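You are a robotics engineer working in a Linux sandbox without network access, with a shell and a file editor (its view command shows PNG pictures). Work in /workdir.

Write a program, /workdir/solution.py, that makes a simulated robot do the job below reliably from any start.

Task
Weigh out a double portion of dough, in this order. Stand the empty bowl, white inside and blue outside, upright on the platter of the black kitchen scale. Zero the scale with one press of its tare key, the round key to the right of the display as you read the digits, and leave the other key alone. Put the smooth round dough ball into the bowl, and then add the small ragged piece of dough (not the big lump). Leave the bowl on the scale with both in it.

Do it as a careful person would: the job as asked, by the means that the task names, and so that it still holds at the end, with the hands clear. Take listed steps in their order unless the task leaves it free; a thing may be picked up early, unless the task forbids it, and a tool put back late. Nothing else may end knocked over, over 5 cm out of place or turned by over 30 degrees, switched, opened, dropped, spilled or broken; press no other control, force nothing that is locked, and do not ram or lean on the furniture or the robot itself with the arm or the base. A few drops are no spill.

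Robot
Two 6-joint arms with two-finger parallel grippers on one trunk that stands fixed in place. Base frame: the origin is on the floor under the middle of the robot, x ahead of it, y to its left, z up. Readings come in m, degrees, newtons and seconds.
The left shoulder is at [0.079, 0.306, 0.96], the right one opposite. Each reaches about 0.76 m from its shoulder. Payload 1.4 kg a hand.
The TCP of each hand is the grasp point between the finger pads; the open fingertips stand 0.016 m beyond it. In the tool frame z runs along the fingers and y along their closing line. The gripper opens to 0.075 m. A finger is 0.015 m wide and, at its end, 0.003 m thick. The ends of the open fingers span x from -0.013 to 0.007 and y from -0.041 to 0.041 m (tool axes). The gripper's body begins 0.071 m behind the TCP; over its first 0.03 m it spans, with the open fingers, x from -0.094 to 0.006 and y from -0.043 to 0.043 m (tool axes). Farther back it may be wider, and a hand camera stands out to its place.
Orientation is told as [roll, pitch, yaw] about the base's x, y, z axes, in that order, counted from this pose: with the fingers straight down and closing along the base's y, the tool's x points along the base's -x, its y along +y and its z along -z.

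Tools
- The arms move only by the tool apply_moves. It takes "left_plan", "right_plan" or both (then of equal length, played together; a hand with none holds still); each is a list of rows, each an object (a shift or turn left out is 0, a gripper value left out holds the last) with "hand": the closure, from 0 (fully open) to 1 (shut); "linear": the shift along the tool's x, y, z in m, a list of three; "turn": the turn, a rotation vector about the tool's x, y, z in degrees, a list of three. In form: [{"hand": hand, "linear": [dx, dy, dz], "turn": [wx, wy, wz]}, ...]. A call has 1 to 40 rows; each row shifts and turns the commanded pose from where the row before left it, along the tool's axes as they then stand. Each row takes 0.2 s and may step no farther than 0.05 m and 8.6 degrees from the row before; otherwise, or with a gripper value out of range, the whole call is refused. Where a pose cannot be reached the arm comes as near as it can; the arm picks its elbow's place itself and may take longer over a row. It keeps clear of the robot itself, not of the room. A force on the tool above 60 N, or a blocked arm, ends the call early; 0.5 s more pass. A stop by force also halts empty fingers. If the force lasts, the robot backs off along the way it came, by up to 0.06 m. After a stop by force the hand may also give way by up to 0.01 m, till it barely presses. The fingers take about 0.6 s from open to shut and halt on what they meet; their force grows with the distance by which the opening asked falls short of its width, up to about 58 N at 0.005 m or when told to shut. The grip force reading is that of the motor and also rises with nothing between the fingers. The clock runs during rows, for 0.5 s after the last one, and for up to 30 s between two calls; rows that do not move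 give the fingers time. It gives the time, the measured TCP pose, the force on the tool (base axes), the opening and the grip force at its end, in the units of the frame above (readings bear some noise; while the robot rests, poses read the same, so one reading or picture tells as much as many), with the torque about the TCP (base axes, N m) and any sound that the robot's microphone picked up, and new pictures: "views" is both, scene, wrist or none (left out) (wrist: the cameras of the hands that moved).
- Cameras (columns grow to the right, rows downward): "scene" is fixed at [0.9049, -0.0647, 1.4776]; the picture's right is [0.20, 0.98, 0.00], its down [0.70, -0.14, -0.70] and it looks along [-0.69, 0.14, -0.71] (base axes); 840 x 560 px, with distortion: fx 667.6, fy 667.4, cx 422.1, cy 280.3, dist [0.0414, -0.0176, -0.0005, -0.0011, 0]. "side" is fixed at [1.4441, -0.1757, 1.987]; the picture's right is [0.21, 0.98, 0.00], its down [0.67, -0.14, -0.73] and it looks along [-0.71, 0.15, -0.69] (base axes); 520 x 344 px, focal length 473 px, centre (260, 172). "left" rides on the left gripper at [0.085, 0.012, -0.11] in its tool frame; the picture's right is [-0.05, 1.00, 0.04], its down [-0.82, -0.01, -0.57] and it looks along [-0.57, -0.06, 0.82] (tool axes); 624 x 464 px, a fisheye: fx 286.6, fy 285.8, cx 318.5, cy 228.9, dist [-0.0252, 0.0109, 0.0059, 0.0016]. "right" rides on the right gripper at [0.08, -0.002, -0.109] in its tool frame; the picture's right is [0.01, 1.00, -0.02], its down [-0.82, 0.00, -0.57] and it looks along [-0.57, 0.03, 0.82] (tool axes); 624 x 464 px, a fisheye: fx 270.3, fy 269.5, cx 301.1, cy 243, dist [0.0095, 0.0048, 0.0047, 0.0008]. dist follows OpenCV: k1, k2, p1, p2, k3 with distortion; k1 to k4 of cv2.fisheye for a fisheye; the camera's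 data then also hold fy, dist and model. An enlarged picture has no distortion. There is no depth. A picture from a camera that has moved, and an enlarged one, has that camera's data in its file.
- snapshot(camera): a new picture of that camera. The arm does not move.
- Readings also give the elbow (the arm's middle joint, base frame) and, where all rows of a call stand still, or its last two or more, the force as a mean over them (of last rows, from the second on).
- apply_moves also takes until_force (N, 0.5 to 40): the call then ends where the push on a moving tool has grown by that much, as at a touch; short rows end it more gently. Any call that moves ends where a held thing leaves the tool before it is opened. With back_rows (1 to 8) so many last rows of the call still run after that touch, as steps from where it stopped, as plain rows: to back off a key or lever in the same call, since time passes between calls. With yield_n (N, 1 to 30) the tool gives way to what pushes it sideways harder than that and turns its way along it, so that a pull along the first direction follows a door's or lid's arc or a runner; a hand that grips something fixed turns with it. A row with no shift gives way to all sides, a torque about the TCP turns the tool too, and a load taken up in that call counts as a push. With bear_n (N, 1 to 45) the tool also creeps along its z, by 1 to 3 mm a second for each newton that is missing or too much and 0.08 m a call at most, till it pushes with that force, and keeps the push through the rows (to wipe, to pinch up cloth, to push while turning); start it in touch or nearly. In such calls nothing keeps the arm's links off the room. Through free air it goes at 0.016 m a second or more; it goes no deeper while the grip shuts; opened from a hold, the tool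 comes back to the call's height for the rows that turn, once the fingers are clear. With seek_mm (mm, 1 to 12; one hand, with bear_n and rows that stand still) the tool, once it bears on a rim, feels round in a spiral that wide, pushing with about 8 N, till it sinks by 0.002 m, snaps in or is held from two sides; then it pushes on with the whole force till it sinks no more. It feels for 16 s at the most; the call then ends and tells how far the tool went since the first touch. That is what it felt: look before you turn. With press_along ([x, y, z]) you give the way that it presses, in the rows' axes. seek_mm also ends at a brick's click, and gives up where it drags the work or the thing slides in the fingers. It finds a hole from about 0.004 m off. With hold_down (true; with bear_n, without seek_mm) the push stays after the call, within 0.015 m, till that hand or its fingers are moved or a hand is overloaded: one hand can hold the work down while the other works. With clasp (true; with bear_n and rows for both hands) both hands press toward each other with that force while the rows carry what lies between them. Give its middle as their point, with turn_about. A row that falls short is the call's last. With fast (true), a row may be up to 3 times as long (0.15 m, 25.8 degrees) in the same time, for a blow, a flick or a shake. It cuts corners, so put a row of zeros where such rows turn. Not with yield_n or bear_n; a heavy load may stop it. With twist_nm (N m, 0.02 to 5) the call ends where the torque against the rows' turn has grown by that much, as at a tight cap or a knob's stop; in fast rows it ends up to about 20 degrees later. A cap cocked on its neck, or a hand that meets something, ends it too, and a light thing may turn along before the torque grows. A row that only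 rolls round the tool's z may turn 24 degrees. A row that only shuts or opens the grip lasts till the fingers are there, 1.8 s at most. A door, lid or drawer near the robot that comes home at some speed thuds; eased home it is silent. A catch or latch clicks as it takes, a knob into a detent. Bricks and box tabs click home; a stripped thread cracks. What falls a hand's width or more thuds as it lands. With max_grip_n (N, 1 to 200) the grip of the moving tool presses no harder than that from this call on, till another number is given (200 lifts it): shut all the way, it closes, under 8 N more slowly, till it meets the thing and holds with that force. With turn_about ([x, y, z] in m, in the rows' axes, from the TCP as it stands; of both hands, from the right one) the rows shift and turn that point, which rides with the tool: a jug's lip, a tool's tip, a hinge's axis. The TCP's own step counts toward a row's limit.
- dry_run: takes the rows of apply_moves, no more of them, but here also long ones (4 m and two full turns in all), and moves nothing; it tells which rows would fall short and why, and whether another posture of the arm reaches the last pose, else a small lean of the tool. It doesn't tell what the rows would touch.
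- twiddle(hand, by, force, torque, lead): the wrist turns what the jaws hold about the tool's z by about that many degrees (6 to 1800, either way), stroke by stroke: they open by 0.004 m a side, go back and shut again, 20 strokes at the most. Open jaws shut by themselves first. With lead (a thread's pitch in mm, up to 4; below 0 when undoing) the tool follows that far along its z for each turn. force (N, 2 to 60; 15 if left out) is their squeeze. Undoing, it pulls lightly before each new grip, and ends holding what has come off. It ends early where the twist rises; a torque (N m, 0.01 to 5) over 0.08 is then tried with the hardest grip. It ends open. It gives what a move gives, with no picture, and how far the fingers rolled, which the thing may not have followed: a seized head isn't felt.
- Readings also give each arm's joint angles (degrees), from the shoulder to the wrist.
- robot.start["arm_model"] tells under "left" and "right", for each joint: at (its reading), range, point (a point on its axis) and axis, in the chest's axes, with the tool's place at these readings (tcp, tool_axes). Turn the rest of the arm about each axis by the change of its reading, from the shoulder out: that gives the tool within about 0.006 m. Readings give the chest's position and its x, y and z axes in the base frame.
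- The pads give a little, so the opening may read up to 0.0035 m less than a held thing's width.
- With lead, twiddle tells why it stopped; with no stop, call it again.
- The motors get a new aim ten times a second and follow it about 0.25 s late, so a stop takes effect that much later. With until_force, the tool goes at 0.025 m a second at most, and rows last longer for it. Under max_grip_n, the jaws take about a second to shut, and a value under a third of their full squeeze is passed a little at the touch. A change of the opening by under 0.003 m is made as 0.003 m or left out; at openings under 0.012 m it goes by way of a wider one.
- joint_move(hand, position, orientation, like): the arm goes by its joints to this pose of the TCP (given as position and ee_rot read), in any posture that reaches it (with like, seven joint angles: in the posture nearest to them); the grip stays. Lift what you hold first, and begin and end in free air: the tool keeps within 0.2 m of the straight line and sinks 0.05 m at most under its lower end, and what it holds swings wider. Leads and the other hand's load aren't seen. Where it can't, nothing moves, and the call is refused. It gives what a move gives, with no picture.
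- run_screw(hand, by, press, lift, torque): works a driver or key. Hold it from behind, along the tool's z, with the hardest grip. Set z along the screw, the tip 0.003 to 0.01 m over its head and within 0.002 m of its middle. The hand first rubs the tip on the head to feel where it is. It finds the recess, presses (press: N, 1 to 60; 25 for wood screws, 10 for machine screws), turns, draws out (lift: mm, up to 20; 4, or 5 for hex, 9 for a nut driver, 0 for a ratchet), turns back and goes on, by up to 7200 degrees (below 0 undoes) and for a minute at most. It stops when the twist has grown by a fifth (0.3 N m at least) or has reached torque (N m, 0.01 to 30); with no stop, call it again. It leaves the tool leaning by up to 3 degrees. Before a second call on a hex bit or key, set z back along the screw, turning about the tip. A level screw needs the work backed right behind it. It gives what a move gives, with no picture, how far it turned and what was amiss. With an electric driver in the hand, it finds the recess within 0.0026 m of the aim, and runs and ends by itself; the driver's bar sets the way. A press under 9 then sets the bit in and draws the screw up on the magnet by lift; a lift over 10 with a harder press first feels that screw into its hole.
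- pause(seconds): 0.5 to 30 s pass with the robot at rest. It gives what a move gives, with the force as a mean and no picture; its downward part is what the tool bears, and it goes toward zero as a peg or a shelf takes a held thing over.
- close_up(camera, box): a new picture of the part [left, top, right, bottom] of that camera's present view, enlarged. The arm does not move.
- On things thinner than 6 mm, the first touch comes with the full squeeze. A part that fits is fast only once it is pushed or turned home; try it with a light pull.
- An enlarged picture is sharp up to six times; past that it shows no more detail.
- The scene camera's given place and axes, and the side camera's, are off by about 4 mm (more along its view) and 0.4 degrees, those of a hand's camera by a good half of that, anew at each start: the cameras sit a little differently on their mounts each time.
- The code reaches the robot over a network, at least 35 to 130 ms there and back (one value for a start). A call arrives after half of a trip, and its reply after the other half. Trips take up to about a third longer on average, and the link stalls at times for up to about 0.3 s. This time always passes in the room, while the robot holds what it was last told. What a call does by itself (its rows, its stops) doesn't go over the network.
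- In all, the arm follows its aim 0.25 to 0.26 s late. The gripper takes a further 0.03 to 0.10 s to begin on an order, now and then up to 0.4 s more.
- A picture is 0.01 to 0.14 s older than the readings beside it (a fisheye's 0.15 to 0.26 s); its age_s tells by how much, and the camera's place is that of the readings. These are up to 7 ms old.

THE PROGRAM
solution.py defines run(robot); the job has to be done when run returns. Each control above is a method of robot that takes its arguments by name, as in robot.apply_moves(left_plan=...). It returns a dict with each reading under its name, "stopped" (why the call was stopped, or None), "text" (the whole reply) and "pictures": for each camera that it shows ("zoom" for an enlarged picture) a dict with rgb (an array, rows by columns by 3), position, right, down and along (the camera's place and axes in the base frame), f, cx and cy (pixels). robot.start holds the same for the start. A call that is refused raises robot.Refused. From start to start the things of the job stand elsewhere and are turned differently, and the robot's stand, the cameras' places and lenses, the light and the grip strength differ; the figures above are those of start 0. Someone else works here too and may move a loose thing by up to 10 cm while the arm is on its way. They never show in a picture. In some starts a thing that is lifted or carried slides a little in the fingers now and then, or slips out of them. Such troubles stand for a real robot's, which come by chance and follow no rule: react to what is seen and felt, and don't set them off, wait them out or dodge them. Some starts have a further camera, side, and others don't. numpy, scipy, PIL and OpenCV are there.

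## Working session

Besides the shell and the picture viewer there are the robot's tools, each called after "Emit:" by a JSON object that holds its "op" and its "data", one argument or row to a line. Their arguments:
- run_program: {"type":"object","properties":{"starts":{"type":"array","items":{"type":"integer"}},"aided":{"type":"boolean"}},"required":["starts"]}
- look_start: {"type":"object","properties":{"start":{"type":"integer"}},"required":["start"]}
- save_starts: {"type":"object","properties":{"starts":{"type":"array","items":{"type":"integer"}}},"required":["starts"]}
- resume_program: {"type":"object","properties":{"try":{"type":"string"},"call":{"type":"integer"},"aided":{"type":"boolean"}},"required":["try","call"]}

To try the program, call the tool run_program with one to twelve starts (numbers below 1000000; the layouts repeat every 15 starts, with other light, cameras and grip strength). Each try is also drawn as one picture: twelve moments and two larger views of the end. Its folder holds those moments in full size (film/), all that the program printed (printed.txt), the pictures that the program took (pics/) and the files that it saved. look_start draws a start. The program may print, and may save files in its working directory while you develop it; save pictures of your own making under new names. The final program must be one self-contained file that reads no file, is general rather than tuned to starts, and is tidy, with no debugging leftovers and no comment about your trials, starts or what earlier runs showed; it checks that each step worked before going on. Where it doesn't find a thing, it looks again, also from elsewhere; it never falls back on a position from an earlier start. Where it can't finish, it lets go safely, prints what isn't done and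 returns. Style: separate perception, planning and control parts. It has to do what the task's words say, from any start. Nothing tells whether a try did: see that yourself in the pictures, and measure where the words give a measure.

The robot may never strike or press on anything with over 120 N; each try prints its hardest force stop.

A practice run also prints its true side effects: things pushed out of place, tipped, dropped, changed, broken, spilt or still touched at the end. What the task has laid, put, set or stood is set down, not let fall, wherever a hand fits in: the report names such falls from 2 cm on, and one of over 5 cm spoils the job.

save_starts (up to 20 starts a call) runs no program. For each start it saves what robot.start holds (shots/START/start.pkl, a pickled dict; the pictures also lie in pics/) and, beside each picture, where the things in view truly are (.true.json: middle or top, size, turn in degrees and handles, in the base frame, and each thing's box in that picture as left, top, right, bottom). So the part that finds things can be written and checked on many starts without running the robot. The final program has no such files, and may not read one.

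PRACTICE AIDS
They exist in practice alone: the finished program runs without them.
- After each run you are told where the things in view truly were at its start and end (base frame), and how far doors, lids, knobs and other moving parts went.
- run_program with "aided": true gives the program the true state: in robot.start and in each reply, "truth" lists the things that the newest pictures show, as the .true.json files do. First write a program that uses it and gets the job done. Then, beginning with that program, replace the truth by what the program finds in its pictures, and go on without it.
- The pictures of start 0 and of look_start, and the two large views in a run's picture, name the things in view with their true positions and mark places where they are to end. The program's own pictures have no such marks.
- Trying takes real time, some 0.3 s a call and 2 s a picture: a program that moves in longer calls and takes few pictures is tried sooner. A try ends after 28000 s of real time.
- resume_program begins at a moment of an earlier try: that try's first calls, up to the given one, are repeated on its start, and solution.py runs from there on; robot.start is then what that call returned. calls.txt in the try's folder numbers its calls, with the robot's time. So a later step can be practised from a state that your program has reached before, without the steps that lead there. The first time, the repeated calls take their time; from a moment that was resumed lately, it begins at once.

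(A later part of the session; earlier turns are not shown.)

View /workdir/runs/048_start116/film.png

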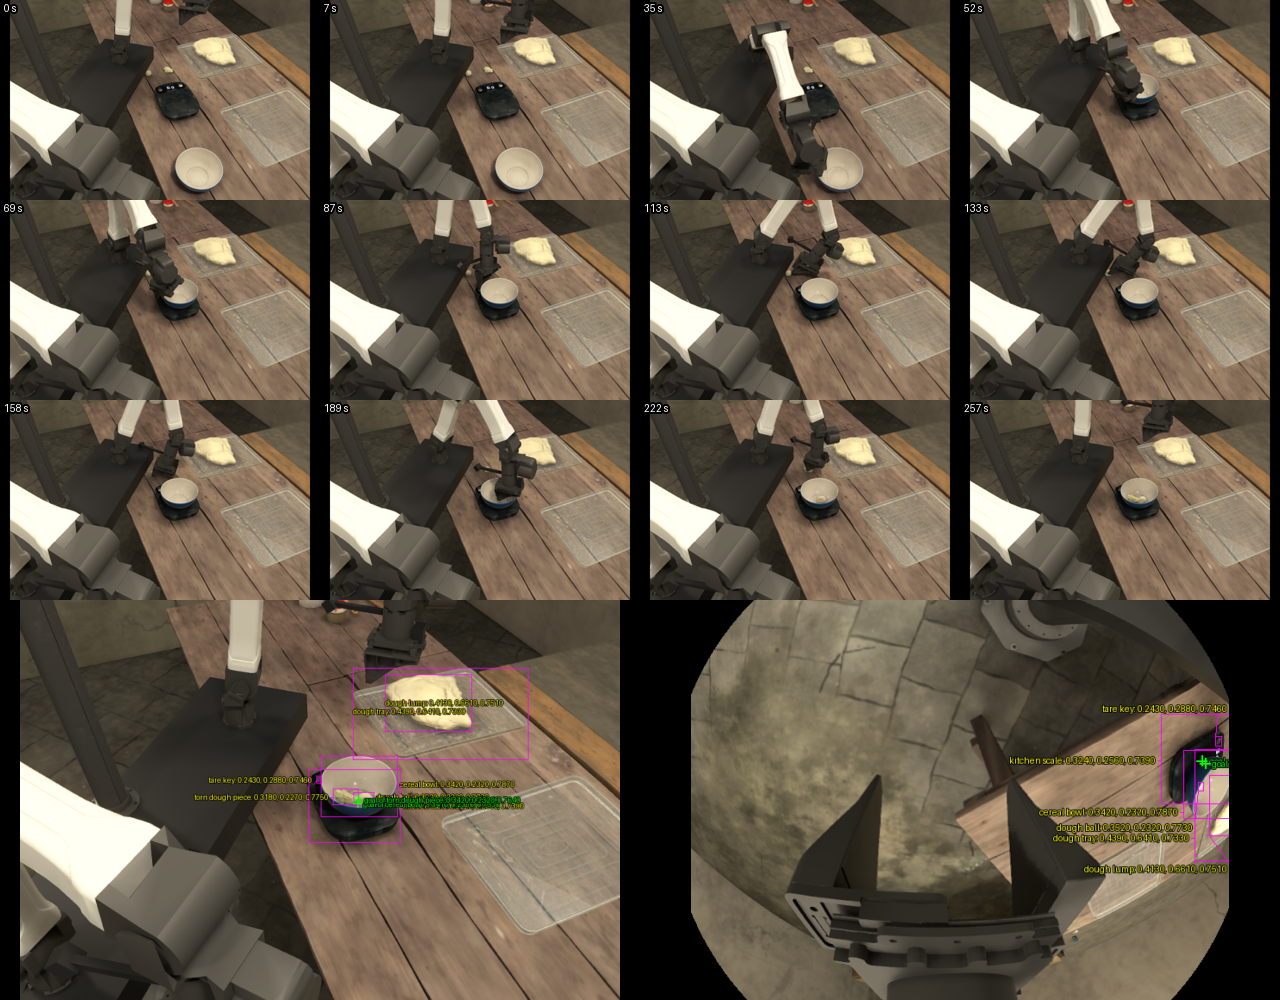

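Emit:
{"op": "run_program", "data": {
  "starts": [118,119,120,121,122,123,124,125,126,127,128,129]
}}

```text
start 118: the program ran to its end; ended at 227 s after 164 calls; force stops 0; side effects: none; picture: runs/049_start118/film.png
truly, at the start (base frame, m): cereal bowl middle [0.571, -0.117, 0.744], turned -122.0 degrees; scale platter top [0.388, 0.101, 0.738], turned -131.0 degrees; tare key middle [0.279, 0.134, 0.731], slid to -0.0 (shut 0.0, open 0.002); dough ball middle [0.182, 0.246, 0.722]; torn dough piece middle [0.259, 0.309, 0.718]; power key middle [0.341, 0.205, 0.731], slid to -0.0 (shut 0.0, open 0.002); kitchen scale middle [0.365, 0.121, 0.724], turned -131.0 degrees; dough lump middle [0.429, 0.532, 0.736]; dough tray middle [0.456, 0.515, 0.718], turned 132.0 degrees
truly, at the end (base frame, m): cereal bowl middle [0.387, 0.099, 0.772], turned -95.0 degrees; scale platter top [0.388, 0.101, 0.738], turned -131.0 degrees; tare key middle [0.279, 0.134, 0.731], slid to -0.0 (shut 0.0, open 0.002); dough ball middle [0.394, 0.088, 0.758]; torn dough piece middle [0.403, 0.121, 0.757]; power key middle [0.341, 0.205, 0.731], slid to -0.0 (shut 0.0, open 0.002); dough lump middle [0.429, 0.532, 0.736]; dough tray middle [0.456, 0.515, 0.718], turned 132.0 degrees; kitchen scale middle [0.365, 0.121, 0.724], turned -131.0 degrees
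truly, parts that move: tare key slides from 0 (shut) to 2 (open) mm: -0 at the start, -0 to 1.5 on the way, -0 at the end; power key slides from 0 (shut) to 2 (open) mm: -0 at the start, -0 to -0 on the way, -0 at the end
Done: the bowl stands on the zeroed scale with both portions of dough in it.

start 119: the program ran to its end; ended at 240 s after 191 calls; force stops 0; side effects: none; picture: runs/049_start119/film.png
truly, at the start (base frame, m): cereal bowl middle [0.435, -0.041, 0.747], turned -70.0 degrees; scale platter top [0.33, 0.13, 0.74], turned -154.0 degrees; tare key middle [0.243, 0.203, 0.734], slid to -0.0 (shut 0.0, open 0.002); dough ball middle [0.136, 0.281, 0.725]; torn dough piece middle [0.215, 0.342, 0.72]; power key middle [0.328, 0.244, 0.734], slid to -0.0 (shut 0.0, open 0.002); kitchen scale middle [0.317, 0.157, 0.727], turned -154.0 degrees; dough lump middle [0.39, 0.561, 0.739]; dough tray middle [0.416, 0.542, 0.721], turned 130.0 degrees
truly, at the end (base frame, m): cereal bowl middle [0.331, 0.132, 0.774], turned -29.0 degrees; scale platter top [0.33, 0.13, 0.74], turned -154.0 degrees; tare key middle [0.243, 0.203, 0.734], slid to -0.0 (shut 0.0, open 0.002); dough ball middle [0.342, 0.128, 0.761]; torn dough piece middle [0.311, 0.135, 0.764]; power key middle [0.328, 0.244, 0.734], slid to -0.0 (shut 0.0, open 0.002); dough lump middle [0.39, 0.561, 0.739]; dough tray middle [0.416, 0.542, 0.721], turned 130.0 degrees; kitchen scale middle [0.317, 0.157, 0.727], turned -154.0 degrees
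truly, parts that move: tare key slides from 0 (shut) to 2 (open) mm: -0 at the start, -0 to 1.5 on the way, -0 at the end; power key slides from 0 (shut) to 2 (open) mm: -0 at the start, -0 to -0 on the way, -0 at the end
Trouble: there is no room for the hand to take the dough ball.
Done: the bowl stands on the zeroed scale with both portions of dough in it.

start 120: the program ran to its end; ended at 156 s after 111 calls; force stops 0; side effects: none; picture: runs/049_start120/film.png
truly, at the start (base frame, m): cereal bowl middle [0.435, -0.046, 0.754], turned 123.0 degrees; scale platter top [0.288, 0.179, 0.748], turned -136.0 degrees; tare key middle [0.183, 0.221, 0.741], slid to -0.0 (shut 0.0, open 0.002); dough ball middle [0.09, 0.335, 0.733]; torn dough piece middle [0.171, 0.392, 0.728]; power key middle [0.251, 0.286, 0.741], slid to -0.0 (shut 0.0, open 0.002); kitchen scale middle [0.268, 0.201, 0.734], turned -136.0 degrees; dough lump middle [0.356, 0.603, 0.746]; dough tray middle [0.382, 0.583, 0.729], turned 128.0 degrees
truly, at the end (base frame, m): cereal bowl middle [0.291, 0.185, 0.782], turned -148.0 degrees; scale platter top [0.288, 0.179, 0.748], turned -136.0 degrees; tare key middle [0.183, 0.221, 0.741], slid to -0.0 (shut 0.0, open 0.002); dough ball middle [0.09, 0.335, 0.733]; torn dough piece middle [0.171, 0.392, 0.728]; power key middle [0.251, 0.286, 0.741], slid to -0.0 (shut 0.0, open 0.002); kitchen scale middle [0.268, 0.201, 0.734], turned -136.0 degrees; dough lump middle [0.356, 0.603, 0.746]; dough tray middle [0.382, 0.583, 0.729], turned 128.0 degrees
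truly, parts that move: tare key slides from 0 (shut) to 2 (open) mm: -0 at the start, -0 to 1.5 on the way, -0 at the end; power key slides from 0 (shut) to 2 (open) mm: -0 at the start, -0 to -0 on the way, -0 at the end
Trouble: there is no room for the hand to take the dough ball.
Trouble: there is no room for the hand to take the dough ball.
Trouble: there is no room for the hand to take the dough ball.
Not done: putting the dough ball into the bowl; adding the ragged piece of dough.

start 121: the program ran to its end; ended at 212 s after 190 calls; force stops 0; side effects: none; picture: runs/049_start121/film.png
truly, at the start (base frame, m): cereal bowl middle [0.281, -0.326, 0.75], turned 104.0 degrees; scale platter top [0.293, -0.077, 0.744], turned 169.0 degrees; tare key middle [0.267, 0.034, 0.737], slid to -0.0 (shut 0.0, open 0.002); dough ball middle [0.279, 0.186, 0.729]; torn dough piece middle [0.376, 0.168, 0.724]; power key middle [0.359, 0.015, 0.737], slid to -0.0 (shut 0.0, open 0.002); kitchen scale middle [0.299, -0.047, 0.73], turned 169.0 degrees; ball tray middle [0.589, -0.326, 0.725], turned 84.0 degrees
truly, at the end (base frame, m): cereal bowl middle [0.293, -0.075, 0.778], turned 130.0 degrees; scale platter top [0.293, -0.077, 0.744], turned 169.0 degrees; tare key middle [0.267, 0.034, 0.737], slid to -0.0 (shut 0.0, open 0.002); dough ball middle [0.301, -0.085, 0.764]; torn dough piece middle [0.276, -0.06, 0.762]; ball tray middle [0.589, -0.326, 0.725], turned 84.0 degrees; kitchen scale middle [0.299, -0.048, 0.73], turned 169.0 degrees; power key middle [0.359, 0.015, 0.737], slid to -0.0 (shut 0.0, open 0.002)
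truly, parts that move: tare key slides from 0 (shut) to 2 (open) mm: -0 at the start, -0 to 1.5 on the way, -0 at the end; power key slides from 0 (shut) to 2 (open) mm: -0 at the start, -0 to -0 on the way, -0 at the end
Done: the bowl stands on the zeroed scale with both portions of dough in it.

start 122: the program ran to its end; ended at 238 s after 189 calls; force stops 0; side effects: none; picture: runs/049_start122/film.png
truly, at the start (base frame, m): cereal bowl middle [0.583, -0.106, 0.759], turned 115.0 degrees; scale platter top [0.384, 0.07, 0.753], turned -147.0 degrees; tare key middle [0.288, 0.13, 0.746], slid to -0.0 (shut 0.0, open 0.002); dough ball middle [0.169, 0.208, 0.737]; torn dough piece middle [0.242, 0.276, 0.733]; power key middle [0.366, 0.182, 0.746], slid to -0.0 (shut 0.0, open 0.002); kitchen scale middle [0.367, 0.095, 0.739], turned -147.0 degrees; dough lump middle [0.397, 0.51, 0.751]; dough tray middle [0.425, 0.494, 0.733], turned 136.0 degrees
truly, at the end (base frame, m): cereal bowl middle [0.398, 0.042, 0.787], turned 124.0 degrees; scale platter top [0.404, 0.044, 0.753], turned -147.0 degrees; tare key middle [0.308, 0.105, 0.746], slid to -0.0 (shut 0.0, open 0.002); dough ball middle [0.406, 0.042, 0.774]; torn dough piece middle [0.377, 0.024, 0.773]; dough lump middle [0.397, 0.51, 0.751]; dough tray middle [0.425, 0.494, 0.733], turned 136.0 degrees; power key middle [0.387, 0.156, 0.746], slid to -0.0 (shut 0.0, open 0.002); kitchen scale middle [0.388, 0.069, 0.739], turned -147.0 degrees
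truly, parts that move: tare key slides from 0 (shut) to 2 (open) mm: -0 at the start, -0 to 1.5 on the way, -0 at the end; power key slides from 0 (shut) to 2 (open) mm: -0 at the start, -0 to -0 on the way, -0 at the end
Done: the bowl stands on the zeroed scale with both portions of dough in it.

start 123: the program ran to its end; ended at 221 s after 166 calls; force stops 0; side effects: none; picture: runs/049_start123/film.png
truly, at the start (base frame, m): cereal bowl middle [0.556, 0.033, 0.763], turned 46.0 degrees; scale platter top [0.351, 0.244, 0.757], turned -129.0 degrees; tare key middle [0.241, 0.273, 0.75], slid to -0.0 (shut 0.0, open 0.002); dough ball middle [0.142, 0.404, 0.741]; torn dough piece middle [0.222, 0.462, 0.737]; power key middle [0.301, 0.346, 0.75], slid to -0.0 (shut 0.0, open 0.002); kitchen scale middle [0.328, 0.263, 0.743], turned -129.0 degrees
truly, at the end (base frame, m): cereal bowl middle [0.348, 0.246, 0.791], turned 96.0 degrees; scale platter top [0.351, 0.244, 0.757], turned -129.0 degrees; tare key middle [0.241, 0.273, 0.75], slid to -0.0 (shut 0.0, open 0.002); dough ball middle [0.362, 0.254, 0.778]; torn dough piece middle [0.341, 0.226, 0.776]; power key middle [0.301, 0.346, 0.75], slid to -0.0 (shut 0.0, open 0.002); kitchen scale middle [0.328, 0.263, 0.743], turned -129.0 degrees; dough lump middle [0.405, 0.675, 0.755]; dough tray middle [0.43, 0.656, 0.737], turned 129.0 degrees
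truly, parts that move: tare key slides from 0 (shut) to 2 (open) mm: -0 at the start, -0 to 1.5 on the way, -0 at the end; power key slides from 0 (shut) to 2 (open) mm: -0 at the start, -0 to -0 on the way, -0 at the end
Done: the bowl stands on the zeroed scale with both portions of dough in it.

start 124: the program ran to its end; ended at 246 s after 178 calls; force stops 0; side effects: none; picture: runs/049_start124/film.png
truly, at the start (base frame, m): cereal bowl middle [0.565, -0.116, 0.746], turned 129.0 degrees; scale platter top [0.442, 0.05, 0.74], turned -139.0 degrees; tare key middle [0.338, 0.097, 0.733], slid to -0.0 (shut 0.0, open 0.002); dough ball middle [0.221, 0.201, 0.725]; torn dough piece middle [0.297, 0.266, 0.72]; power key middle [0.409, 0.159, 0.733], slid to -0.0 (shut 0.0, open 0.002); kitchen scale middle [0.422, 0.073, 0.726], turned -139.0 degrees
truly, at the end (base frame, m): cereal bowl middle [0.442, 0.048, 0.774], turned 127.0 degrees; scale platter top [0.442, 0.05, 0.74], turned -139.0 degrees; tare key middle [0.338, 0.097, 0.733], slid to -0.0 (shut 0.0, open 0.002); dough ball middle [0.448, 0.043, 0.762]; torn dough piece middle [0.419, 0.024, 0.762]; dough lump middle [0.459, 0.495, 0.738]; dough tray middle [0.487, 0.478, 0.72], turned 134.0 degrees; power key middle [0.409, 0.159, 0.733], slid to -0.0 (shut 0.0, open 0.002); kitchen scale middle [0.422, 0.073, 0.726], turned -139.0 degrees
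truly, parts that move: tare key slides from 0 (shut) to 2 (open) mm: -0 at the start, -0 to 1.5 on the way, -0 at the end; power key slides from 0 (shut) to 2 (open) mm: -0 at the start, -0 to -0 on the way, -0 at the end
Done: the bowl stands on the zeroed scale with both portions of dough in it.

start 125: the program ran to its end; ended at 219 s after 161 calls; force stops 0; side effects: none; picture: runs/049_start125/film.png
truly, at the start (base frame, m): cereal bowl middle [0.481, -0.076, 0.758], turned -134.0 degrees; scale platter top [0.375, 0.173, 0.751], turned -129.0 degrees; tare key middle [0.265, 0.201, 0.744], slid to -0.0 (shut 0.0, open 0.002); dough ball middle [0.176, 0.33, 0.736]; torn dough piece middle [0.258, 0.386, 0.731]; power key middle [0.324, 0.275, 0.744], slid to -0.0 (shut 0.0, open 0.002); kitchen scale middle [0.352, 0.192, 0.737], turned -129.0 degrees; dough lump middle [0.445, 0.595, 0.749]; dough tray middle [0.471, 0.575, 0.732], turned 127.0 degrees
truly, at the end (base frame, m): cereal bowl middle [0.379, 0.173, 0.785], turned -139.0 degrees; scale platter top [0.375, 0.173, 0.751], turned -129.0 degrees; tare key middle [0.265, 0.201, 0.744], slid to -0.0 (shut 0.0, open 0.002); dough ball middle [0.38, 0.162, 0.772]; torn dough piece middle [0.407, 0.176, 0.772]; power key middle [0.324, 0.275, 0.744], slid to -0.0 (shut 0.0, open 0.002); kitchen scale middle [0.352, 0.192, 0.737], turned -129.0 degrees; dough lump middle [0.445, 0.595, 0.749]; dough tray middle [0.471, 0.575, 0.732], turned 127.0 degrees
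truly, parts that move: tare key slides from 0 (shut) to 2 (open) mm: -0 at the start, -0 to 1.5 on the way, -0 at the end; power key slides from 0 (shut) to 2 (open) mm: -0 at the start, -0 to -0 on the way, -0 at the end
Done: the bowl stands on the zeroed scale with both portions of dough in it.

start 126: the program ran to its end; ended at 231 s after 182 calls; force stops 0; side effects: none; picture: runs/049_start126/film.png
truly, at the start (base frame, m): cereal bowl middle [0.522, -0.174, 0.752], turned 125.0 degrees; scale platter top [0.351, 0.112, 0.745], turned -130.0 degrees; tare key middle [0.242, 0.143, 0.739], slid to -0.0 (shut 0.0, open 0.002); dough ball middle [0.156, 0.272, 0.73]; torn dough piece middle [0.238, 0.328, 0.725]; power key middle [0.302, 0.215, 0.739], slid to -0.0 (shut 0.0, open 0.002); kitchen scale middle [0.328, 0.132, 0.732], turned -130.0 degrees
truly, at the end (base frame, m): cereal bowl middle [0.365, 0.108, 0.779], turned 172.0 degrees; scale platter top [0.363, 0.107, 0.745], turned -128.0 degrees; tare key middle [0.253, 0.135, 0.739], slid to -0.0 (shut 0.0, open 0.002); dough ball middle [0.365, 0.099, 0.767]; torn dough piece middle [0.392, 0.107, 0.766]; power key middle [0.311, 0.208, 0.739], slid to -0.0 (shut 0.0, open 0.002); dough lump middle [0.425, 0.537, 0.744]; dough tray middle [0.45, 0.517, 0.726], turned 127.0 degrees; kitchen scale middle [0.34, 0.126, 0.732], turned -128.0 degrees
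truly, parts that move: tare key slides from 0 (shut) to 2 (open) mm: -0 at the start, -0 to 0.8 on the way, -0 at the end; power key slides from 0 (shut) to 2 (open) mm: -0 at the start, -0 to -0 on the way, -0 at the end
Done: the bowl stands on the zeroed scale with both portions of dough in it.

start 127: the program ran to its end; ended at 249 s after 170 calls; force stops 0; side effects: none; picture: runs/049_start127/film.png
truly, at the start (base frame, m): cereal bowl middle [0.564, -0.14, 0.749], turned 152.0 degrees; scale platter top [0.387, 0.107, 0.743], turned -129.0 degrees; tare key middle [0.277, 0.135, 0.736], slid to -0.0 (shut 0.0, open 0.002); dough ball middle [0.172, 0.234, 0.728]; torn dough piece middle [0.243, 0.303, 0.723]; power key middle [0.336, 0.208, 0.736], slid to -0.0 (shut 0.0, open 0.002); kitchen scale middle [0.364, 0.126, 0.729], turned -129.0 degrees
truly, at the end (base frame, m): cereal bowl middle [0.39, 0.111, 0.777], turned -174.0 degrees; scale platter top [0.387, 0.107, 0.743], turned -129.0 degrees; tare key middle [0.277, 0.135, 0.736], slid to -0.0 (shut 0.0, open 0.002); dough ball middle [0.395, 0.099, 0.764]; torn dough piece middle [0.398, 0.132, 0.761]; power key middle [0.336, 0.208, 0.736], slid to -0.0 (shut 0.0, open 0.002); dough lump middle [0.393, 0.54, 0.741]; dough tray middle [0.421, 0.525, 0.724], turned 137.0 degrees; kitchen scale middle [0.364, 0.126, 0.729], turned -129.0 degrees
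truly, parts that move: tare key slides from 0 (shut) to 2 (open) mm: -0 at the start, -0 to 1.5 on the way, -0 at the end; power key slides from 0 (shut) to 2 (open) mm: -0 at the start, -0 to -0 on the way, -0 at the end
Done: the bowl stands on the zeroed scale with both portions of dough in it.

start 128: the program ran to its end; ended at 230 s after 166 calls; force stops 0; side effects: none; picture: runs/049_start128/film.png
truly, at the start (base frame, m): cereal bowl middle [0.548, -0.136, 0.756], turned 110.0 degrees; scale platter top [0.399, 0.109, 0.75], turned -146.0 degrees; tare key middle [0.303, 0.168, 0.743], slid to -0.0 (shut 0.0, open 0.002); dough ball middle [0.205, 0.264, 0.735]; torn dough piece middle [0.285, 0.323, 0.73]; power key middle [0.381, 0.221, 0.743], slid to -0.0 (shut 0.0, open 0.002); kitchen scale middle [0.383, 0.134, 0.736], turned -146.0 degrees; dough lump middle [0.465, 0.538, 0.748]; dough tray middle [0.491, 0.519, 0.73], turned 129.0 degrees
truly, at the end (base frame, m): cereal bowl middle [0.398, 0.105, 0.784], turned 145.0 degrees; scale platter top [0.399, 0.109, 0.75], turned -146.0 degrees; tare key middle [0.303, 0.168, 0.743], slid to -0.0 (shut 0.0, open 0.002); dough ball middle [0.402, 0.089, 0.772]; torn dough piece middle [0.408, 0.13, 0.77]; power key middle [0.381, 0.221, 0.743], slid to -0.0 (shut 0.0, open 0.002); dough lump middle [0.465, 0.538, 0.748]; dough tray middle [0.491, 0.519, 0.73], turned 129.0 degrees; kitchen scale middle [0.383, 0.134, 0.736], turned -146.0 degrees
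truly, parts that move: tare key slides from 0 (shut) to 2 (open) mm: -0 at the start, -0 to 1.5 on the way, -0 at the end; power key slides from 0 (shut) to 2 (open) mm: -0 at the start, -0 to -0 on the way, -0 at the end
Done: the bowl stands on the zeroed scale with both portions of dough in it.

start 129: the program ran to its end; ended at 212 s after 164 calls; force stops 0; side effects: none; picture: runs/049_start129/film.png
truly, at the start (base frame, m): cereal bowl middle [0.262, -0.304, 0.744], turned 97.0 degrees; scale platter top [0.339, -0.098, 0.738], turned -171.0 degrees; tare key middle [0.277, -0.002, 0.731], slid to -0.0 (shut 0.0, open 0.002); dough ball middle [0.279, 0.142, 0.723]; torn dough piece middle [0.378, 0.139, 0.718]; power key middle [0.37, 0.012, 0.731], slid to -0.0 (shut 0.0, open 0.002); kitchen scale middle [0.334, -0.068, 0.724], turned -171.0 degrees
truly, at the end (base frame, m): cereal bowl middle [0.337, -0.1, 0.772], turned 110.0 degrees; scale platter top [0.339, -0.098, 0.738], turned -171.0 degrees; tare key middle [0.277, -0.002, 0.731], slid to -0.0 (shut 0.0, open 0.002); dough ball middle [0.336, -0.106, 0.758]; torn dough piece middle [0.363, -0.085, 0.761]; kitchen scale middle [0.334, -0.068, 0.724], turned -171.0 degrees; ball tray middle [0.661, -0.318, 0.718], turned 93.0 degrees; power key middle [0.37, 0.012, 0.731], slid to -0.0 (shut 0.0, open 0.002)
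truly, parts that move: tare key slides from 0 (shut) to 2 (open) mm: -0 at the start, -0 to 1.5 on the way, -0 at the end; power key slides from 0 (shut) to 2 (open) mm: -0 at the start, -0 to -0 on the way, -0 at the end
Done: the bowl stands on the zeroed scale with both portions of dough in it.
```

```bash
cd /workdir/runs/049_start126; ls; ls pics | wc -l; ls film; cat printed.txt; sed -n 1,200p calls.txt | cut -c1-220 | sed -n 40,125p
```

```text
calls.txt
film
film.png
pics
printed.txt
solution.py
52
00_0s.png
01_8s.png
02_32s.png
03_48s.png
04_64s.png
05_86s.png
06_104s.png
07_126s.png
08_144s.png
09_172s.png
10_203s.png
11_231s.png
Done: the bowl stands on the zeroed scale with both portions of dough in it.
40 49.1 s dry_run
41 50.3 s apply_moves
42 51.0 s apply_moves
43 53.5 s dry_run
44 54.6 s apply_moves
45 54.7 s dry_run
46 55.5 s apply_moves
47 55.5 s dry_run
48 56.3 s apply_moves
49 56.3 s dry_run
50 57.1 s apply_moves
51 57.2 s dry_run
52 57.9 s apply_moves
53 58.0 s dry_run
54 58.8 s apply_moves
55 58.8 s dry_run
56 59.6 s apply_moves
57 59.6 s dry_run
58 60.8 s apply_moves
59 61.8 s apply_moves
60 61.8 s dry_run
61 64.2 s apply_moves
62 65.0 s apply_moves
63 66.1 s dry_run
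64 72.7 s apply_moves
65 74.1 s dry_run
66 77.1 s apply_moves
67 77.8 s apply_moves
68 80.1 s apply_moves
69 81.9 s dry_run
70 86.2 s apply_moves
71 87.0 s apply_moves
72 89.0 s dry_run
73 92.2 s apply_moves
74 92.2 s dry_run
75 93.2 s apply_moves
76 93.3 s dry_run
77 94.0 s apply_moves
78 94.1 s dry_run
79 94.9 s apply_moves
80 94.9 s dry_run
81 95.7 s apply_moves
82 95.8 s dry_run
83 96.5 s apply_moves
84 96.6 s dry_run
85 97.3 s apply_moves
86 97.4 s dry_run
87 98.2 s apply_moves
88 98.2 s dry_run
89 99.0 s apply_moves
90 99.0 s dry_run
91 99.8 s apply_moves
92 99.9 s dry_run
93 101.2 s apply_moves
94 103.7 s dry_run
95 109.7 s apply_moves
96 110.5 s apply_moves
97 112.9 s apply_moves
98 114.1 s dry_run
99 116.1 s apply_moves
100 116.8 s apply_moves
101 120.0 s dry_run
102 126.1 s apply_moves
103 126.9 s apply_moves
104 128.1 s snapshot
105 129.6 s dry_run
106 131.8 s apply_moves
107 132.7 s apply_moves
108 133.5 s apply_moves
109 134.8 s apply_moves
110 135.7 s apply_moves
111 136.5 s apply_moves
112 137.3 s apply_moves
113 138.0 s apply_moves
114 138.8 s apply_moves
115 139.6 s apply_moves
116 140.3 s apply_moves
117 141.3 s apply_moves
118 142.1 s apply_moves
119 142.8 s apply_moves
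120 143.6 s apply_moves
121 144.3 s apply_moves
122 145.1 s apply_moves
123 146.2 s dry_run
124 154.1 s apply_moves
125 154.9 s apply_moves
```

```bash
cd /workdir/dev; cat parts/70_job.py
```

```text
def place_of(thing):
    return thing.rim if isinstance(thing, Bowl) else thing.display if isinstance(thing, Scale) else thing.middle


class Job:
    """The steps of the task."""

    def __init__(self, robot):
        self.robot = robot
        self.arms = self.left, self.right = Arm(robot, "left"), Arm(robot, "right")
        self.table = Table(View(robot.start["pictures"]["scene"]))
        self.room = Room(TABLE_GUESS)
        self.handled, self.carried = set(), set()  # the things that the fingers have been at, and have taken away
        self.clicked = self.troubled = False
        self.reading = None  # the display after the last finished step

    def planner(self, arm, gap=None):
        other = self.right if arm is self.left else self.left
        p, R = other.pose
        return Planner(arm.model, arm.camera, self.room, p + R @ [-0.02, 0, TIP_Z], gap or arm.gap,
                       arm.load and arm.load.shape)

    def go(self, arm, q, within=0.005):
        arm.travel(self.planner(arm), q, within)

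    def carry(self, arm, q, within=0.005):
        """Goes on in spite of reported slips: the cameras tell later what has become of the load."""
        for _ in range(4):
            with contextlib.suppress(Slipped):
                return self.go(arm, q, within)
        raise Trouble("the load keeps slipping")

    def go_home(self, arm):
        if np.abs(arm.q - arm.home).max() > 0.15:
            self.go(arm, arm.home, 0.02)

    # Finding things

    def scene_view(self):
        return self.table.adopt(self.robot.snapshot(camera="scene")["pictures"]["scene"])

    def views_of(self, arm, targets, distance, count):
        """Yields views of the targets, each from another place."""
        tried = []
        for _ in range(count):
            try:
                tried.append(self.planner(arm).lookout(targets, arm.q, distance, tried))
            except NoRoom:
                return
            self.go(arm, tried[-1], 0.01)
            yield arm.look(self.table)[0]

    def find(self, kind, view, near=None, reach=0.14):
        room = self.room
        if near is None:
            near, reach = np.r_[WORK_MIDDLE, room.table_z], 0.62
        if kind == "bowl":
            on_scale = room.scale and find_bowl(view, room.scale.platter[2], room.scale.platter, 0.07)
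            return on_scale or find_bowl(view, room.table_z, near, reach)
        if room.bowl:
            view = view.without(bowl_shape(room.bowl)[:, :3])
        if kind == "scale":
            return (room.scale and confirm_scale(view, room.scale)) or find_scale(view, room.table_z, near, reach)
        return self.find_dough(kind, view, near, reach)

    def find_dough(self, kind, view, near, reach):
        """A portion that the fingers have been at has lost its shape; one lost on its way may lie on the scale."""
        room, handled, astray = self.room, kind in self.handled, kind in self.carried
        if room.scale:
            view = painted_over(view, room.scale) if astray else view.without(room.scale.shape)
        known, other = (room.ball, room.piece) if kind == "ball" else (room.piece, room.ball)
        for dough in find_portions(view, room.table_z, near, reach):
            if astray:
                dough.middle = resting_place(view, room.scale, dough)
            at_known, at_other = (portion and norm(dough.middle - portion.middle) < 0.018 for portion in (known, other))
            if kind == "ball":
                fits = dough.score > 1 or (dough.length < 0.04 and (at_known or handled))
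            else:
                fits = dough.kind == kind or (handled and not at_known)
            if fits and not at_other:
                return dough
        return None

    def search(self, kind):
        """Looks for a thing with the scene camera, then with the hands' cameras from several places."""
        known = getattr(self.room, kind) or (kind in self.carried and self.room.scale)
        hint = known or (kind in DOUGH_GAPS and (self.room.piece or self.room.scale))
        spots = [(place_of(known)[:2], 0.22, 3)] if known else []
        spots += [(spot, 0.28, 1) for spot in search_spots(place_of(hint)[:2] if hint else WORK_MIDDLE)]
        views = (self.views_of(self.left if y > -0.1 else self.right,
                               surroundings([x, y, self.room.table_z + 0.015], 0.03), distance, count)
                 for (x, y), distance, count in spots)
        for view in itertools.chain([self.scene_view()], itertools.chain.from_iterable(views)):
            found = self.find(kind, view)
            if found:
                return setattr(self.room, kind, found)
        raise NotFound(f"the {kind} wasn't found")

    def sight(self, kind, view):
        """Takes in where a known thing is now; gives how far it has moved, or None if it isn't seen."""
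        before = place_of(getattr(self.room, kind))
        found = self.find(kind, view, before)
        if not found:
            return None
        setattr(self.room, kind, found)
        return norm(place_of(found) - before)

    def look_over(self, arm, kind):
        """Sights a thing from above with the hand's camera."""
        radius = 0.03 if kind in DOUGH_GAPS else 0.06
        for view in self.views_of(arm, surroundings(place_of(getattr(self.room, kind)), radius), 0.2, 3):
            if self.sight(kind, view) is not None:
                return
        raise Trouble(f"the hand's camera doesn't see the {kind}")

    def close_in(self, arm, kind, plan, standoff):
        """Brings the hand near the planned posture, following the thing if it has moved; gives the posture."""
        q = plan(self.planner(arm))
        for _ in range(5):
            self.go(arm, self.planner(arm).step_out(q, standoff), 0.003)
            moved = self.sight(kind, arm.look(self.table)[0])
            if moved is None and kind != "bowl":  # so near, the beam or the hand's shadow may hide it
                known = place_of(getattr(self.room, kind))
                elsewhere = self.find(kind, self.scene_view(), known)
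                moved = norm(place_of(elsewhere) - known) if elsewhere else 0.0
                moved *= moved > 0.02
            if moved is None:
                raise Trouble(f"the {kind} isn't under the hand")
            if moved > 0.02:
                self.look_over(arm, kind)
            q = plan(self.planner(arm))
            if moved < 0.01 and np.abs(q - arm.q).max() < 0.45:
                return q
        raise Trouble(f"the hand didn't get near the {kind}")

    def survey(self):
        """Measures the table's height and finds the things."""
        arm = self.left
        for x, y in search_spots(WORK_MIDDLE):
            if arm.look(self.table, survey=True)[1]:
                break
            self.table.correct(-self.table.drift)
            self.go(arm, self.planner(arm).lookout([x, y, TABLE_GUESS], arm.home, 0.35))
        else:
            raise Trouble("the table's height wasn't found")
        self.room.table_z = self.table.z
        for kind in ("scale", "bowl", "ball", "piece"):
            setattr(self.room, kind, self.find(kind, self.table.scene))
        self.withdraw()

    def readings(self):
        """Sights the scale and its bowl from several places; yields the display's reading and the bowl's contents."""
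        room = self.room
        targets = np.r_[[room.scale.point(side, 0) for side in (-0.055, -0.02, 0.02, 0.055)],
                        surroundings(room.bowl.foot + 0.025 * UP, 0.03), surroundings(room.bowl.rim, 0.055)]
        for view in self.views_of(self.left, targets, 0.24, 3):
            self.sight("bowl", view)
            if None not in (self.sight("scale", view), self.sight("bowl", view)):
                self.check_bowl()
                reading = read_display(view, room.scale)
                if reading is not None:
                    yield reading, bowl_contents(view, room.bowl)

    # Letting go

    def release(self, arm):
        """Opens the fingers and draws them back."""
        arm.let_go()
        arm.shift(0.06 * unit(UP - arm.pose[1][:, 2]))

    def touch_down(self, arm, depth):
        """Lowers the hand till it or its load rests on something; gives whether it does."""
        for _ in range(4):
            with contextlib.suppress(Slipped):
                return arm.gap < 0.002 or any(pressed > 0.004 for pressed in arm.sink(depth, 0.003))
        return False

    def put_back(self, arm):
        """Sets the hand's load down where it was taken or, if it doesn't get there, where it is."""
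        p, R = arm.model.pose(arm.load.taken_at)
        with contextlib.suppress(Trouble):
            self.carry(arm, arm.model.joints(p + 0.004 * arm.load.weight * UP, R))
        with contextlib.suppress(Trouble):
            self.touch_down(arm, 0.2)
        arm.let_go()

    def withdraw(self):
        """Brings both hands home, empty."""
        for arm in self.arms:
            with contextlib.suppress(Trouble):
                if arm.load:
                    self.put_back(arm)
                self.go_home(arm)

    # The bowl

    def bowl_is_placed(self, spare=0.0):
        bowl, slack = self.room.bowl, 0.028 if self.clicked else 0.02
        return norm(bowl.foot - self.room.scale.platter) < slack - spare and bowl.axis[2] > 0.99

    def check_bowl(self):
        if not self.bowl_is_placed():
            raise Trouble("the bowl doesn't stand in the middle of the platter")

    def bowl_arm(self):
        """The arm that is nearer to the bowl and the platter, unless only the other one can take the bowl."""
        room = self.room
        for arm in sorted(self.arms, key=lambda arm: max(norm((place - arm.model.kinematics.base)[:2])
                                                         for place in (room.bowl.rim, room.scale.platter))):
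            arm.set_gap(PINCH_GAP)
            with contextlib.suppress(NoRoom):
                self.planner(arm).rim_pinch(room.bowl, arm.q)
                return arm
        raise NoRoom("neither hand gets to the bowl")

    def take_bowl(self, arm):
        """Pinches the bowl's wall; gives the bowl in the tool frame."""
        room = self.room
        self.look_over(arm, "bowl")
        self.go(arm, self.close_in(arm, "bowl", lambda planner: planner.rim_pinch(room.bowl, arm.q), 0.06), 0.003)
        arm.set_gap(0.0, BOWL_GRIP_N)
        if arm.gap < 0.002:
            raise Trouble("the fingers missed the bowl's rim")
        p, R = arm.pose
        held = Bowl((room.bowl.rim - p) @ R, room.bowl.axis @ R, room.bowl.radius)
        arm.load, room.bowl = Load(bowl_shape(held), 3.0, arm.q), None
        return held

    def watch_bowl(self, arm, held):
        """Sees how the bowl hangs in the fingers; gives it in the tool frame, and the view past it."""
        view = arm.look(self.table)[0]
        if arm.gap < 0.002:
            raise Trouble("the bowl slipped out of the fingers")
        p, R = arm.pose
        bowl = fit_held_rim(view, Bowl(p + R @ held.rim, R @ held.axis, held.radius), p)
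        if bowl.score > 0.75:
            held = Bowl((bowl.rim - p) @ R, bowl.axis @ R, held.radius)
            arm.load.shape = bowl_shape(held)
        return held, view.without(p + arm.load.shape[:, :3] @ R.T)

    def carry_bowl(self, arm, held):
        """Brings the held bowl to just above the platter, allowing for slides and for a scale that has moved."""
        room = self.room
        with contextlib.suppress(Slipped):
            arm.shift(0.025 * UP)
        held, above = self.watch_bowl(arm, held)[0], False
        for _ in range(8):
            with contextlib.suppress(Slipped):
                foot = room.scale.platter + (0.008 if above else 0.032) * UP
                self.go(arm, self.planner(arm).bowl_set_down(held, foot, arm.q), 0.005 if above else 0.008)
                if above:
                    return held
            held, view = self.watch_bowl(arm, held)
            p, R = arm.pose
            if norm((p + R @ held.foot - room.scale.platter)[:2]) < 0.025:
                if self.sight("scale", view) is None and self.sight("scale", self.scene_view().without(
                        p + arm.load.shape[:, :3] @ R.T)) is None:
                    break
            above = norm((p + R @ held.foot - room.scale.platter)[:2]) < 0.025
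        raise Trouble("the scale isn't under the bowl")

    def move_bowl(self, arm):
        held = self.take_bowl(arm)
        try:
            held = self.carry_bowl(arm, held)
            if not self.touch_down(arm, 0.045):
                raise Trouble("the bowl didn't meet the platter")
        except Trouble:
            if arm.gap > 0.002:
                self.put_back(arm)
            raise
        finally:
            p, R = arm.pose
            self.room.bowl = Bowl(p + R @ held.rim, UP, held.radius)
            self.release(arm)
        self.sight("bowl", arm.look(self.table)[0])
        self.go_home(self.right)

    def set_bowl_right(self):
        """Finds bowl and scale afresh and, unless the bowl stands on the platter, puts it there."""
        self.search("bowl")
        self.search("scale")
        if not self.bowl_is_placed(spare=0.006):  # the cameras may differ by this much
            self.move_bowl(self.bowl_arm())

    def place_bowl(self):
        self.set_bowl_right()
        for self.reading, _ in self.readings():
            return
        raise Trouble("the bowl isn't seen on the scale")

    # The tare key

    def press_key(self):
        arm, room = self.left, self.room

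        def plan(planner):
            self.check_bowl()
            rim = room.bowl.rim + (KEY_HOVER + KEY_TRAVEL) * UP  # the hand has to clear it for the whole stroke
            planner.room = replace(room, bowl=replace(room.bowl, rim=rim))
            return planner.key_press(room.scale.tare_key + KEY_HOVER * UP, arm.q)

        arm.set_gap(0.0)
        self.go(arm, self.close_in(arm, "scale", plan, 0.02), 0.002)
        self.handled.add("key")
        below_key = arm.pose[0][2] - KEY_HOVER - KEY_TRAVEL - 0.009
        for pressed in arm.sink(0.05, 0.002):
            if self.clicked or pressed > 0.03 or arm.pose[0][2] < below_key:
                break
            self.clicked = "click" in arm.reply["text"]
        arm.shift(0.015 * UP)

    def shows_zero(self):
        for reading, _ in self.readings():
            if shows_one_digit(reading):
                self.reading = reading
                return True
        return False

    def tare(self):
        """Presses the key; again only if it has neither clicked nor zeroed the display."""
        if not (self.clicked or ("key" in self.handled and self.shows_zero())):
            self.press_key()
        if not self.shows_zero():
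            raise Trouble("the display doesn't show zero")

    # The dough

    def pinch_dough(self, kind):
        """Closes the fingers on a portion; gives whether they hold more than its edge."""
        arm, room = self.left, self.room
        wide, narrow = DOUGH_GAPS[kind]
        self.go(arm, self.close_in(arm, kind, lambda planner: planner.dough_grasp(getattr(room, kind), arm.q), 0.03),
                0.002)
        p, R = arm.pose
        depth = depth_in_pads((getattr(room, kind).grip_point - p) @ R)
        if depth < -0.006:
            raise Trouble(f"the fingers don't get to the dough {kind}")
        self.handled.add(kind)
        if not arm.squeeze(narrow):
            arm.set_gap(wide)
            raise Trouble(f"the fingers missed the dough {kind}")
        return depth > 0.002

    def draw_out(self, kind):
        """Draws a portion that is held by its edge along the table into the open, and lets it go."""
        arm, dough, before = self.left, getattr(self.room, kind), self.left.pose[0]
        planner = self.planner(arm)
        planner.room = replace(self.room, **{kind: None})
        with contextlib.suppress(Slipped):
            arm.follow([planner.roomiest(arm.q, planner.shifted(arm.q, 0.03, rises=[4]))], [0.004])
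        dough.middle = dough.middle + (arm.pose[0] - before) * [1, 1, 0]
        arm.set_gap(DOUGH_GAPS[kind][0])

    def take_dough(self, kind):
        """Picks a portion up; gives the point on which it lay, in the tool frame."""
        arm, room = self.left, self.room
        arm.set_gap(DOUGH_GAPS[kind][0])
        for tries_left in reversed(range(3)):
            self.look_over(arm, kind)
            lookout = arm.q
            if self.pinch_dough(kind) or not tries_left:
                break
            self.draw_out(kind)
        dough, (p, R) = getattr(room, kind), arm.pose
        shape = dough_shape(dough)
        shape[:, :3] = (shape[:, :3] - p) @ R * [1, 0, 1]
        arm.load = Load(shape, 0.0, arm.q)
        setattr(room, kind, None)
        self.carry(arm, lookout, 0.01)
        view = arm.look(self.table)[0]
        view = view.without(circle_points(arm.pose[0] + arm.pose[1] @ shape[1, :3], view.R[:, 2], 0.032, 12)[0])
        left_behind = self.find(kind, view, dough.middle)
        if left_behind and not arm.feels_dough():
            setattr(room, kind, left_behind)
            arm.load = None
            raise Trouble(f"the dough {kind} stayed on the table")
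        self.carried.add(kind)
        return (dough.foot - p) @ R * [1, 0, 1]

    def put_dough(self, held):
        arm, room = self.left, self.room

        def set_down():
            self.check_bowl()
            return self.planner(arm, RELEASE_GAP).dough_set_down(held, room.bowl.foot + BOWL_FLOOR * UP, arm.q)

        p, R = arm.model.pose(set_down())
        self.carry(arm, arm.model.joints(p + 0.07 * UP, R), 0.005)
        if self.sight("bowl", arm.look(self.table)[0]) is None and self.sight("bowl", self.scene_view()) is None:
            raise Trouble("the bowl isn't under the hand")
        self.carry(arm, set_down(), 0.003)
        self.release(arm)

    def was_added(self, kind):
        """Whether the portion is seen in the bowl, and the display's tens have changed."""
        for reading, (portions, middle) in self.readings():
            weighed = tens_change(self.reading, reading) > 0.47 and not shows_one_digit(reading)
            if weighed and portions >= (1 if kind == "ball" else 2):
                self.reading = reading
                setattr(self.room, kind, Dough(kind, middle, 0.0, 2 * BALL_RADIUS, 2 * BALL_RADIUS))
                return True
        return False

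    def add_dough(self, kind):
        if kind in self.carried and self.was_added(kind):
            return
        if self.troubled or not getattr(self.room, kind):
            self.search(kind)
        self.put_dough(self.take_dough(kind))
        if not self.was_added(kind):
            raise Trouble(f"the dough {kind} isn't in the bowl")

    def persist(self, step):
        """Does a step; after trouble the hands withdraw and it begins anew with a fresh look."""
        self.troubled, patience = False, 7
        while True:
            try:
                if self.troubled and self.reading is not None:
                    self.set_bowl_right()
                return step()
            except (Trouble, self.robot.Refused) as trouble:
                print(f"Trouble: {trouble}.")
                self.withdraw()
                self.troubled = True
                patience -= 4 if isinstance(trouble, NotFound) else 3 if isinstance(trouble, NoRoom) else 1
                if patience <= 0:
                    raise


def run(robot):
    job = Job(robot)
    steps = [("finding the things", job.survey),
             ("standing the bowl on the scale", job.place_bowl),
             ("zeroing the scale", job.tare),
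             ("putting the dough ball into the bowl", lambda: job.add_dough("ball")),
             ("adding the ragged piece of dough", lambda: job.add_dough("piece"))]
    for done, (_, step) in enumerate(steps):
        try:
            job.persist(step)
        except (Trouble, robot.Refused):
            print("Not done: " + "; ".join(name for name, _ in steps[done:]) + ".")
            return
    job.withdraw()
    print("Done: the bowl stands on the zeroed scale with both portions of dough in it.")
```

View /workdir/runs/049_start126/film.png

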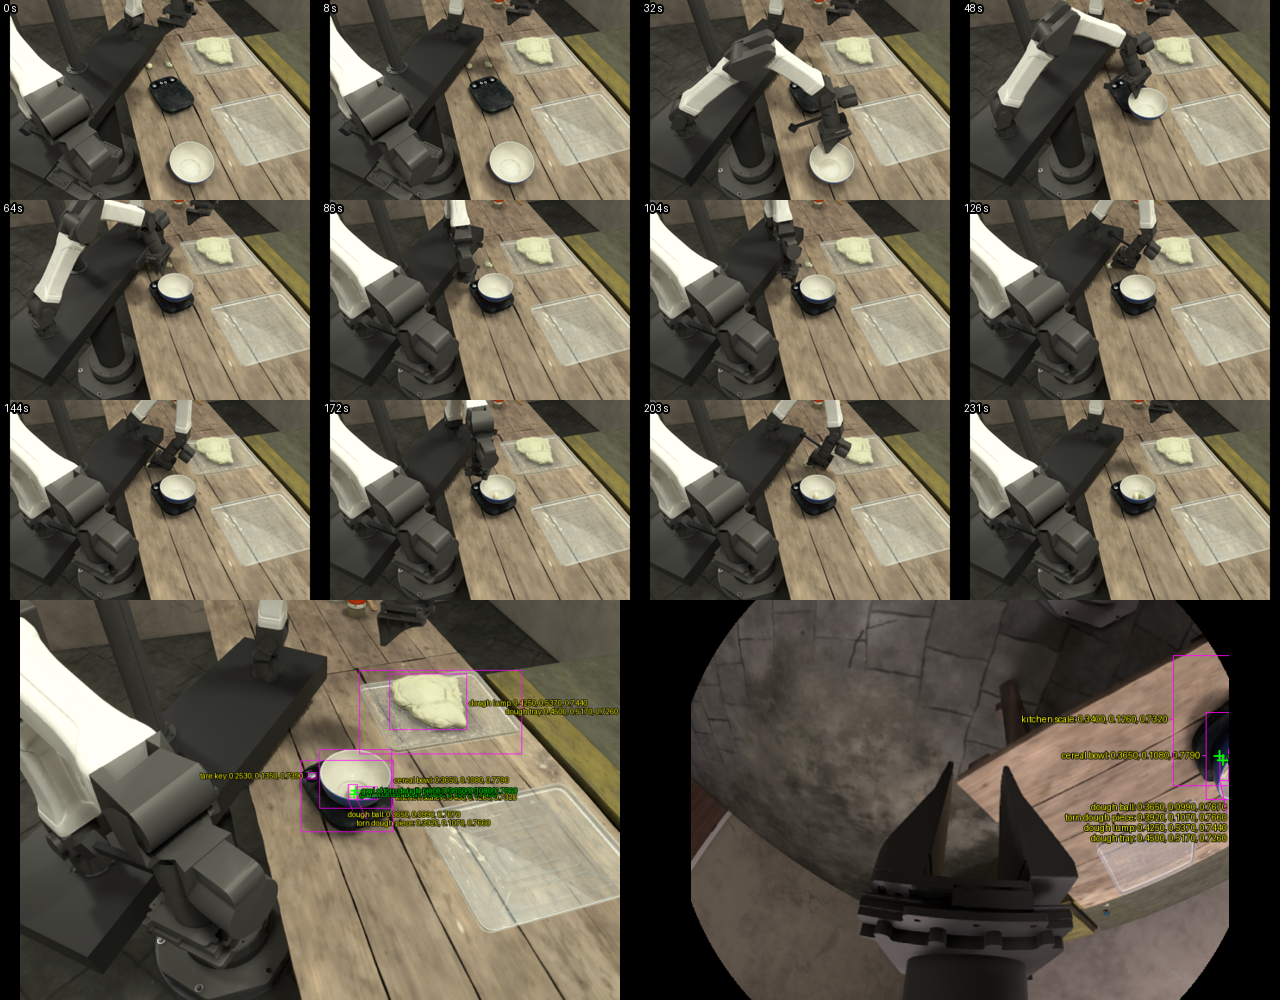

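```bash
cd /workdir/runs/049_start126; ls pics | grep png; ls ../049_start122/pics | grep png; cd /workdir/dev; grep -n "def sink" -A32 parts/*.py; grep -n "def key_press" -A28 parts/*.py
```

```text
000_left.png
000_right.png
000_scene.png
000_side.png
001_left.png
006_scene.png
007_scene.png
013_right.png
017_right.png
030_right.png
049_right.png
072_right.png
078_left.png
084_left.png
113_left.png
118_left.png
122_left.png
123_scene.png
147_left.png
150_left.png
162_left.png
166_left.png
170_left.png
194_left.png
197_left.png
209_left.png
000_left.png
000_right.png
000_scene.png
000_side.png
001_left.png
006_scene.png
007_scene.png
013_right.png
017_right.png
032_right.png
049_right.png
070_right.png
076_left.png
082_left.png
132_left.png
136_left.png
140_left.png
141_scene.png
158_left.png
162_left.png
173_left.png
177_left.png
181_left.png
185_left.png
200_left.png
204_left.png
215_left.png
parts/60_arm.py:179:    def sink(self, depth, step):
parts/60_arm.py-180-        """Lowers the aim step by step; yields how far it lies below the hand once that has come to a stand."""
parts/60_arm.py-181-        start, (p, R) = self.q, self.pose
parts/60_arm.py-182-        way = self.model.joints(p - 0.01 * UP, R) - start
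parts/60_arm.py-183-        aim = self.leading(start, start + way, self.aim)[0]
parts/60_arm.py-184-        for sunk in np.arange(step, depth, step):
parts/60_arm.py-185-            before = self.pose[0][2]
parts/60_arm.py-186-            self.play([aim + way * sunk / 0.01], [0.005])
parts/60_arm.py-187-            now = self.pose[0][2]
parts/60_arm.py-188-            yield now - (p[2] - sunk) if before - now < 0.4 * step else 0.0
parts/60_arm.py-189-
parts/60_arm.py-190-    def set_gap(self, gap, force=200):
parts/60_arm.py-191-        self.send([{"hand": float(np.clip(1 - gap / FULL_GAP, 0, 1))}], max_grip_n=force)
parts/60_arm.py-192-        if force < 200:
parts/60_arm.py-193-            self.send([{}, {}])
parts/60_arm.py-194-
parts/60_arm.py-195-    def let_go(self):
parts/60_arm.py-196-        """Takes the push off the load, then opens the fingers."""
parts/60_arm.py-197-        self.load = None
parts/60_arm.py-198-        with contextlib.suppress(Slipped):
parts/60_arm.py-199-            self.play([self.q], [0.004])
parts/60_arm.py-200-        self.set_gap(RELEASE_GAP)
parts/60_arm.py-201-
parts/60_arm.py-202-    def mean_grip(self):
parts/60_arm.py-203-        forces = []
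parts/60_arm.py-204-        for _ in range(4):
parts/60_arm.py-205-            self.send([{}])
parts/60_arm.py-206-            forces.append(self.grip)
parts/60_arm.py-207-        return np.mean(forces)
parts/60_arm.py-208-
parts/60_arm.py-209-    def feels_dough(self):
parts/60_arm.py-210-        """Whether the fingers bear on something, if need be after closing a little farther."""
parts/60_arm.py-211-        if self.mean_grip() < DOUGH_GRIP_N and self.gap > 0.0125:
parts/50_plan.py:265:    def key_press(self, above_key, near):
parts/50_plan.py-266-        """The posture with the shut fingers' lowest edge at this point."""
parts/50_plan.py-267-        def poses(yaw, tilt, roll):
parts/50_plan.py-268-            R = hand_turn(yaw, tilt, roll)
parts/50_plan.py-269-            edge = 0.001 - 0.004 * np.clip(tilt / 15, -1, 1)
parts/50_plan.py-270-            p = above_key - edge[:, None] * R[..., 0] - TIP_Z * R[..., 2]
parts/50_plan.py-271-            return p, R, 1.5 * (1 + R[:, 2, 2]) + self.hidden(p + 0.02 * UP, R, surroundings(above_key, 0.02))
parts/50_plan.py-272-
parts/50_plan.py-273-        return self.best(poses, [-180, -20, -30], [180, 42, 30], near, "press the key")
parts/50_plan.py-274-
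parts/50_plan.py-275-    def dough_grasp(self, dough, near):
parts/50_plan.py-276-        """The posture with the dough between the fingertips: across its width and well in, as far as there is room."""
parts/50_plan.py-277-        def poses(yaw, tilt, roll, x, z):
parts/50_plan.py-278-            R = hand_turn(yaw, tilt, roll)
parts/50_plan.py-279-            grip = np.stack([x, 0 * x, z], -1)
parts/50_plan.py-280-            extent, depth = dough.extent(R[..., 1]), depth_in_pads(grip)
parts/50_plan.py-281-            cost = (40 * (extent - dough.width) + 30 * (extent > self.gap - 0.01) + 0.3 * (1 + R[:, 2, 2])
parts/50_plan.py-282-                    + 3 * R[:, 2, 1] ** 2 + 170 * np.hypot(x, z - DOUGH_GRIP_Z) + 400 * np.maximum(0.004 - depth, 0))
parts/50_plan.py-283-            return dough.grip_point - (R @ grip[..., None])[..., 0], R, cost
parts/50_plan.py-284-
parts/50_plan.py-285-        return self.best(poses, [-180, -20, -25, -0.004, DOUGH_GRIP_Z], [180, 46, 25, 0.01, TIP_Z + 0.003], near,
parts/50_plan.py-286-                         f"take the dough {dough.kind}")
parts/50_plan.py-287-
parts/50_plan.py-288-    def dough_set_down(self, held, floor, near):
parts/50_plan.py-289-        """The posture with the held point (tool frame) as low as it gets in the bowl, beside the floor's middle."""
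parts/50_plan.py-290-        def poses(yaw, tilt, bearing, aside, above):
parts/50_plan.py-291-            R = hand_turn(yaw, tilt)
parts/50_plan.py-292-            place = floor + above[:, None] * UP + aside[:, None] * heading(bearing)
parts/50_plan.py-293-            return place - R @ held, R, 5 * aside + 200 * above
```

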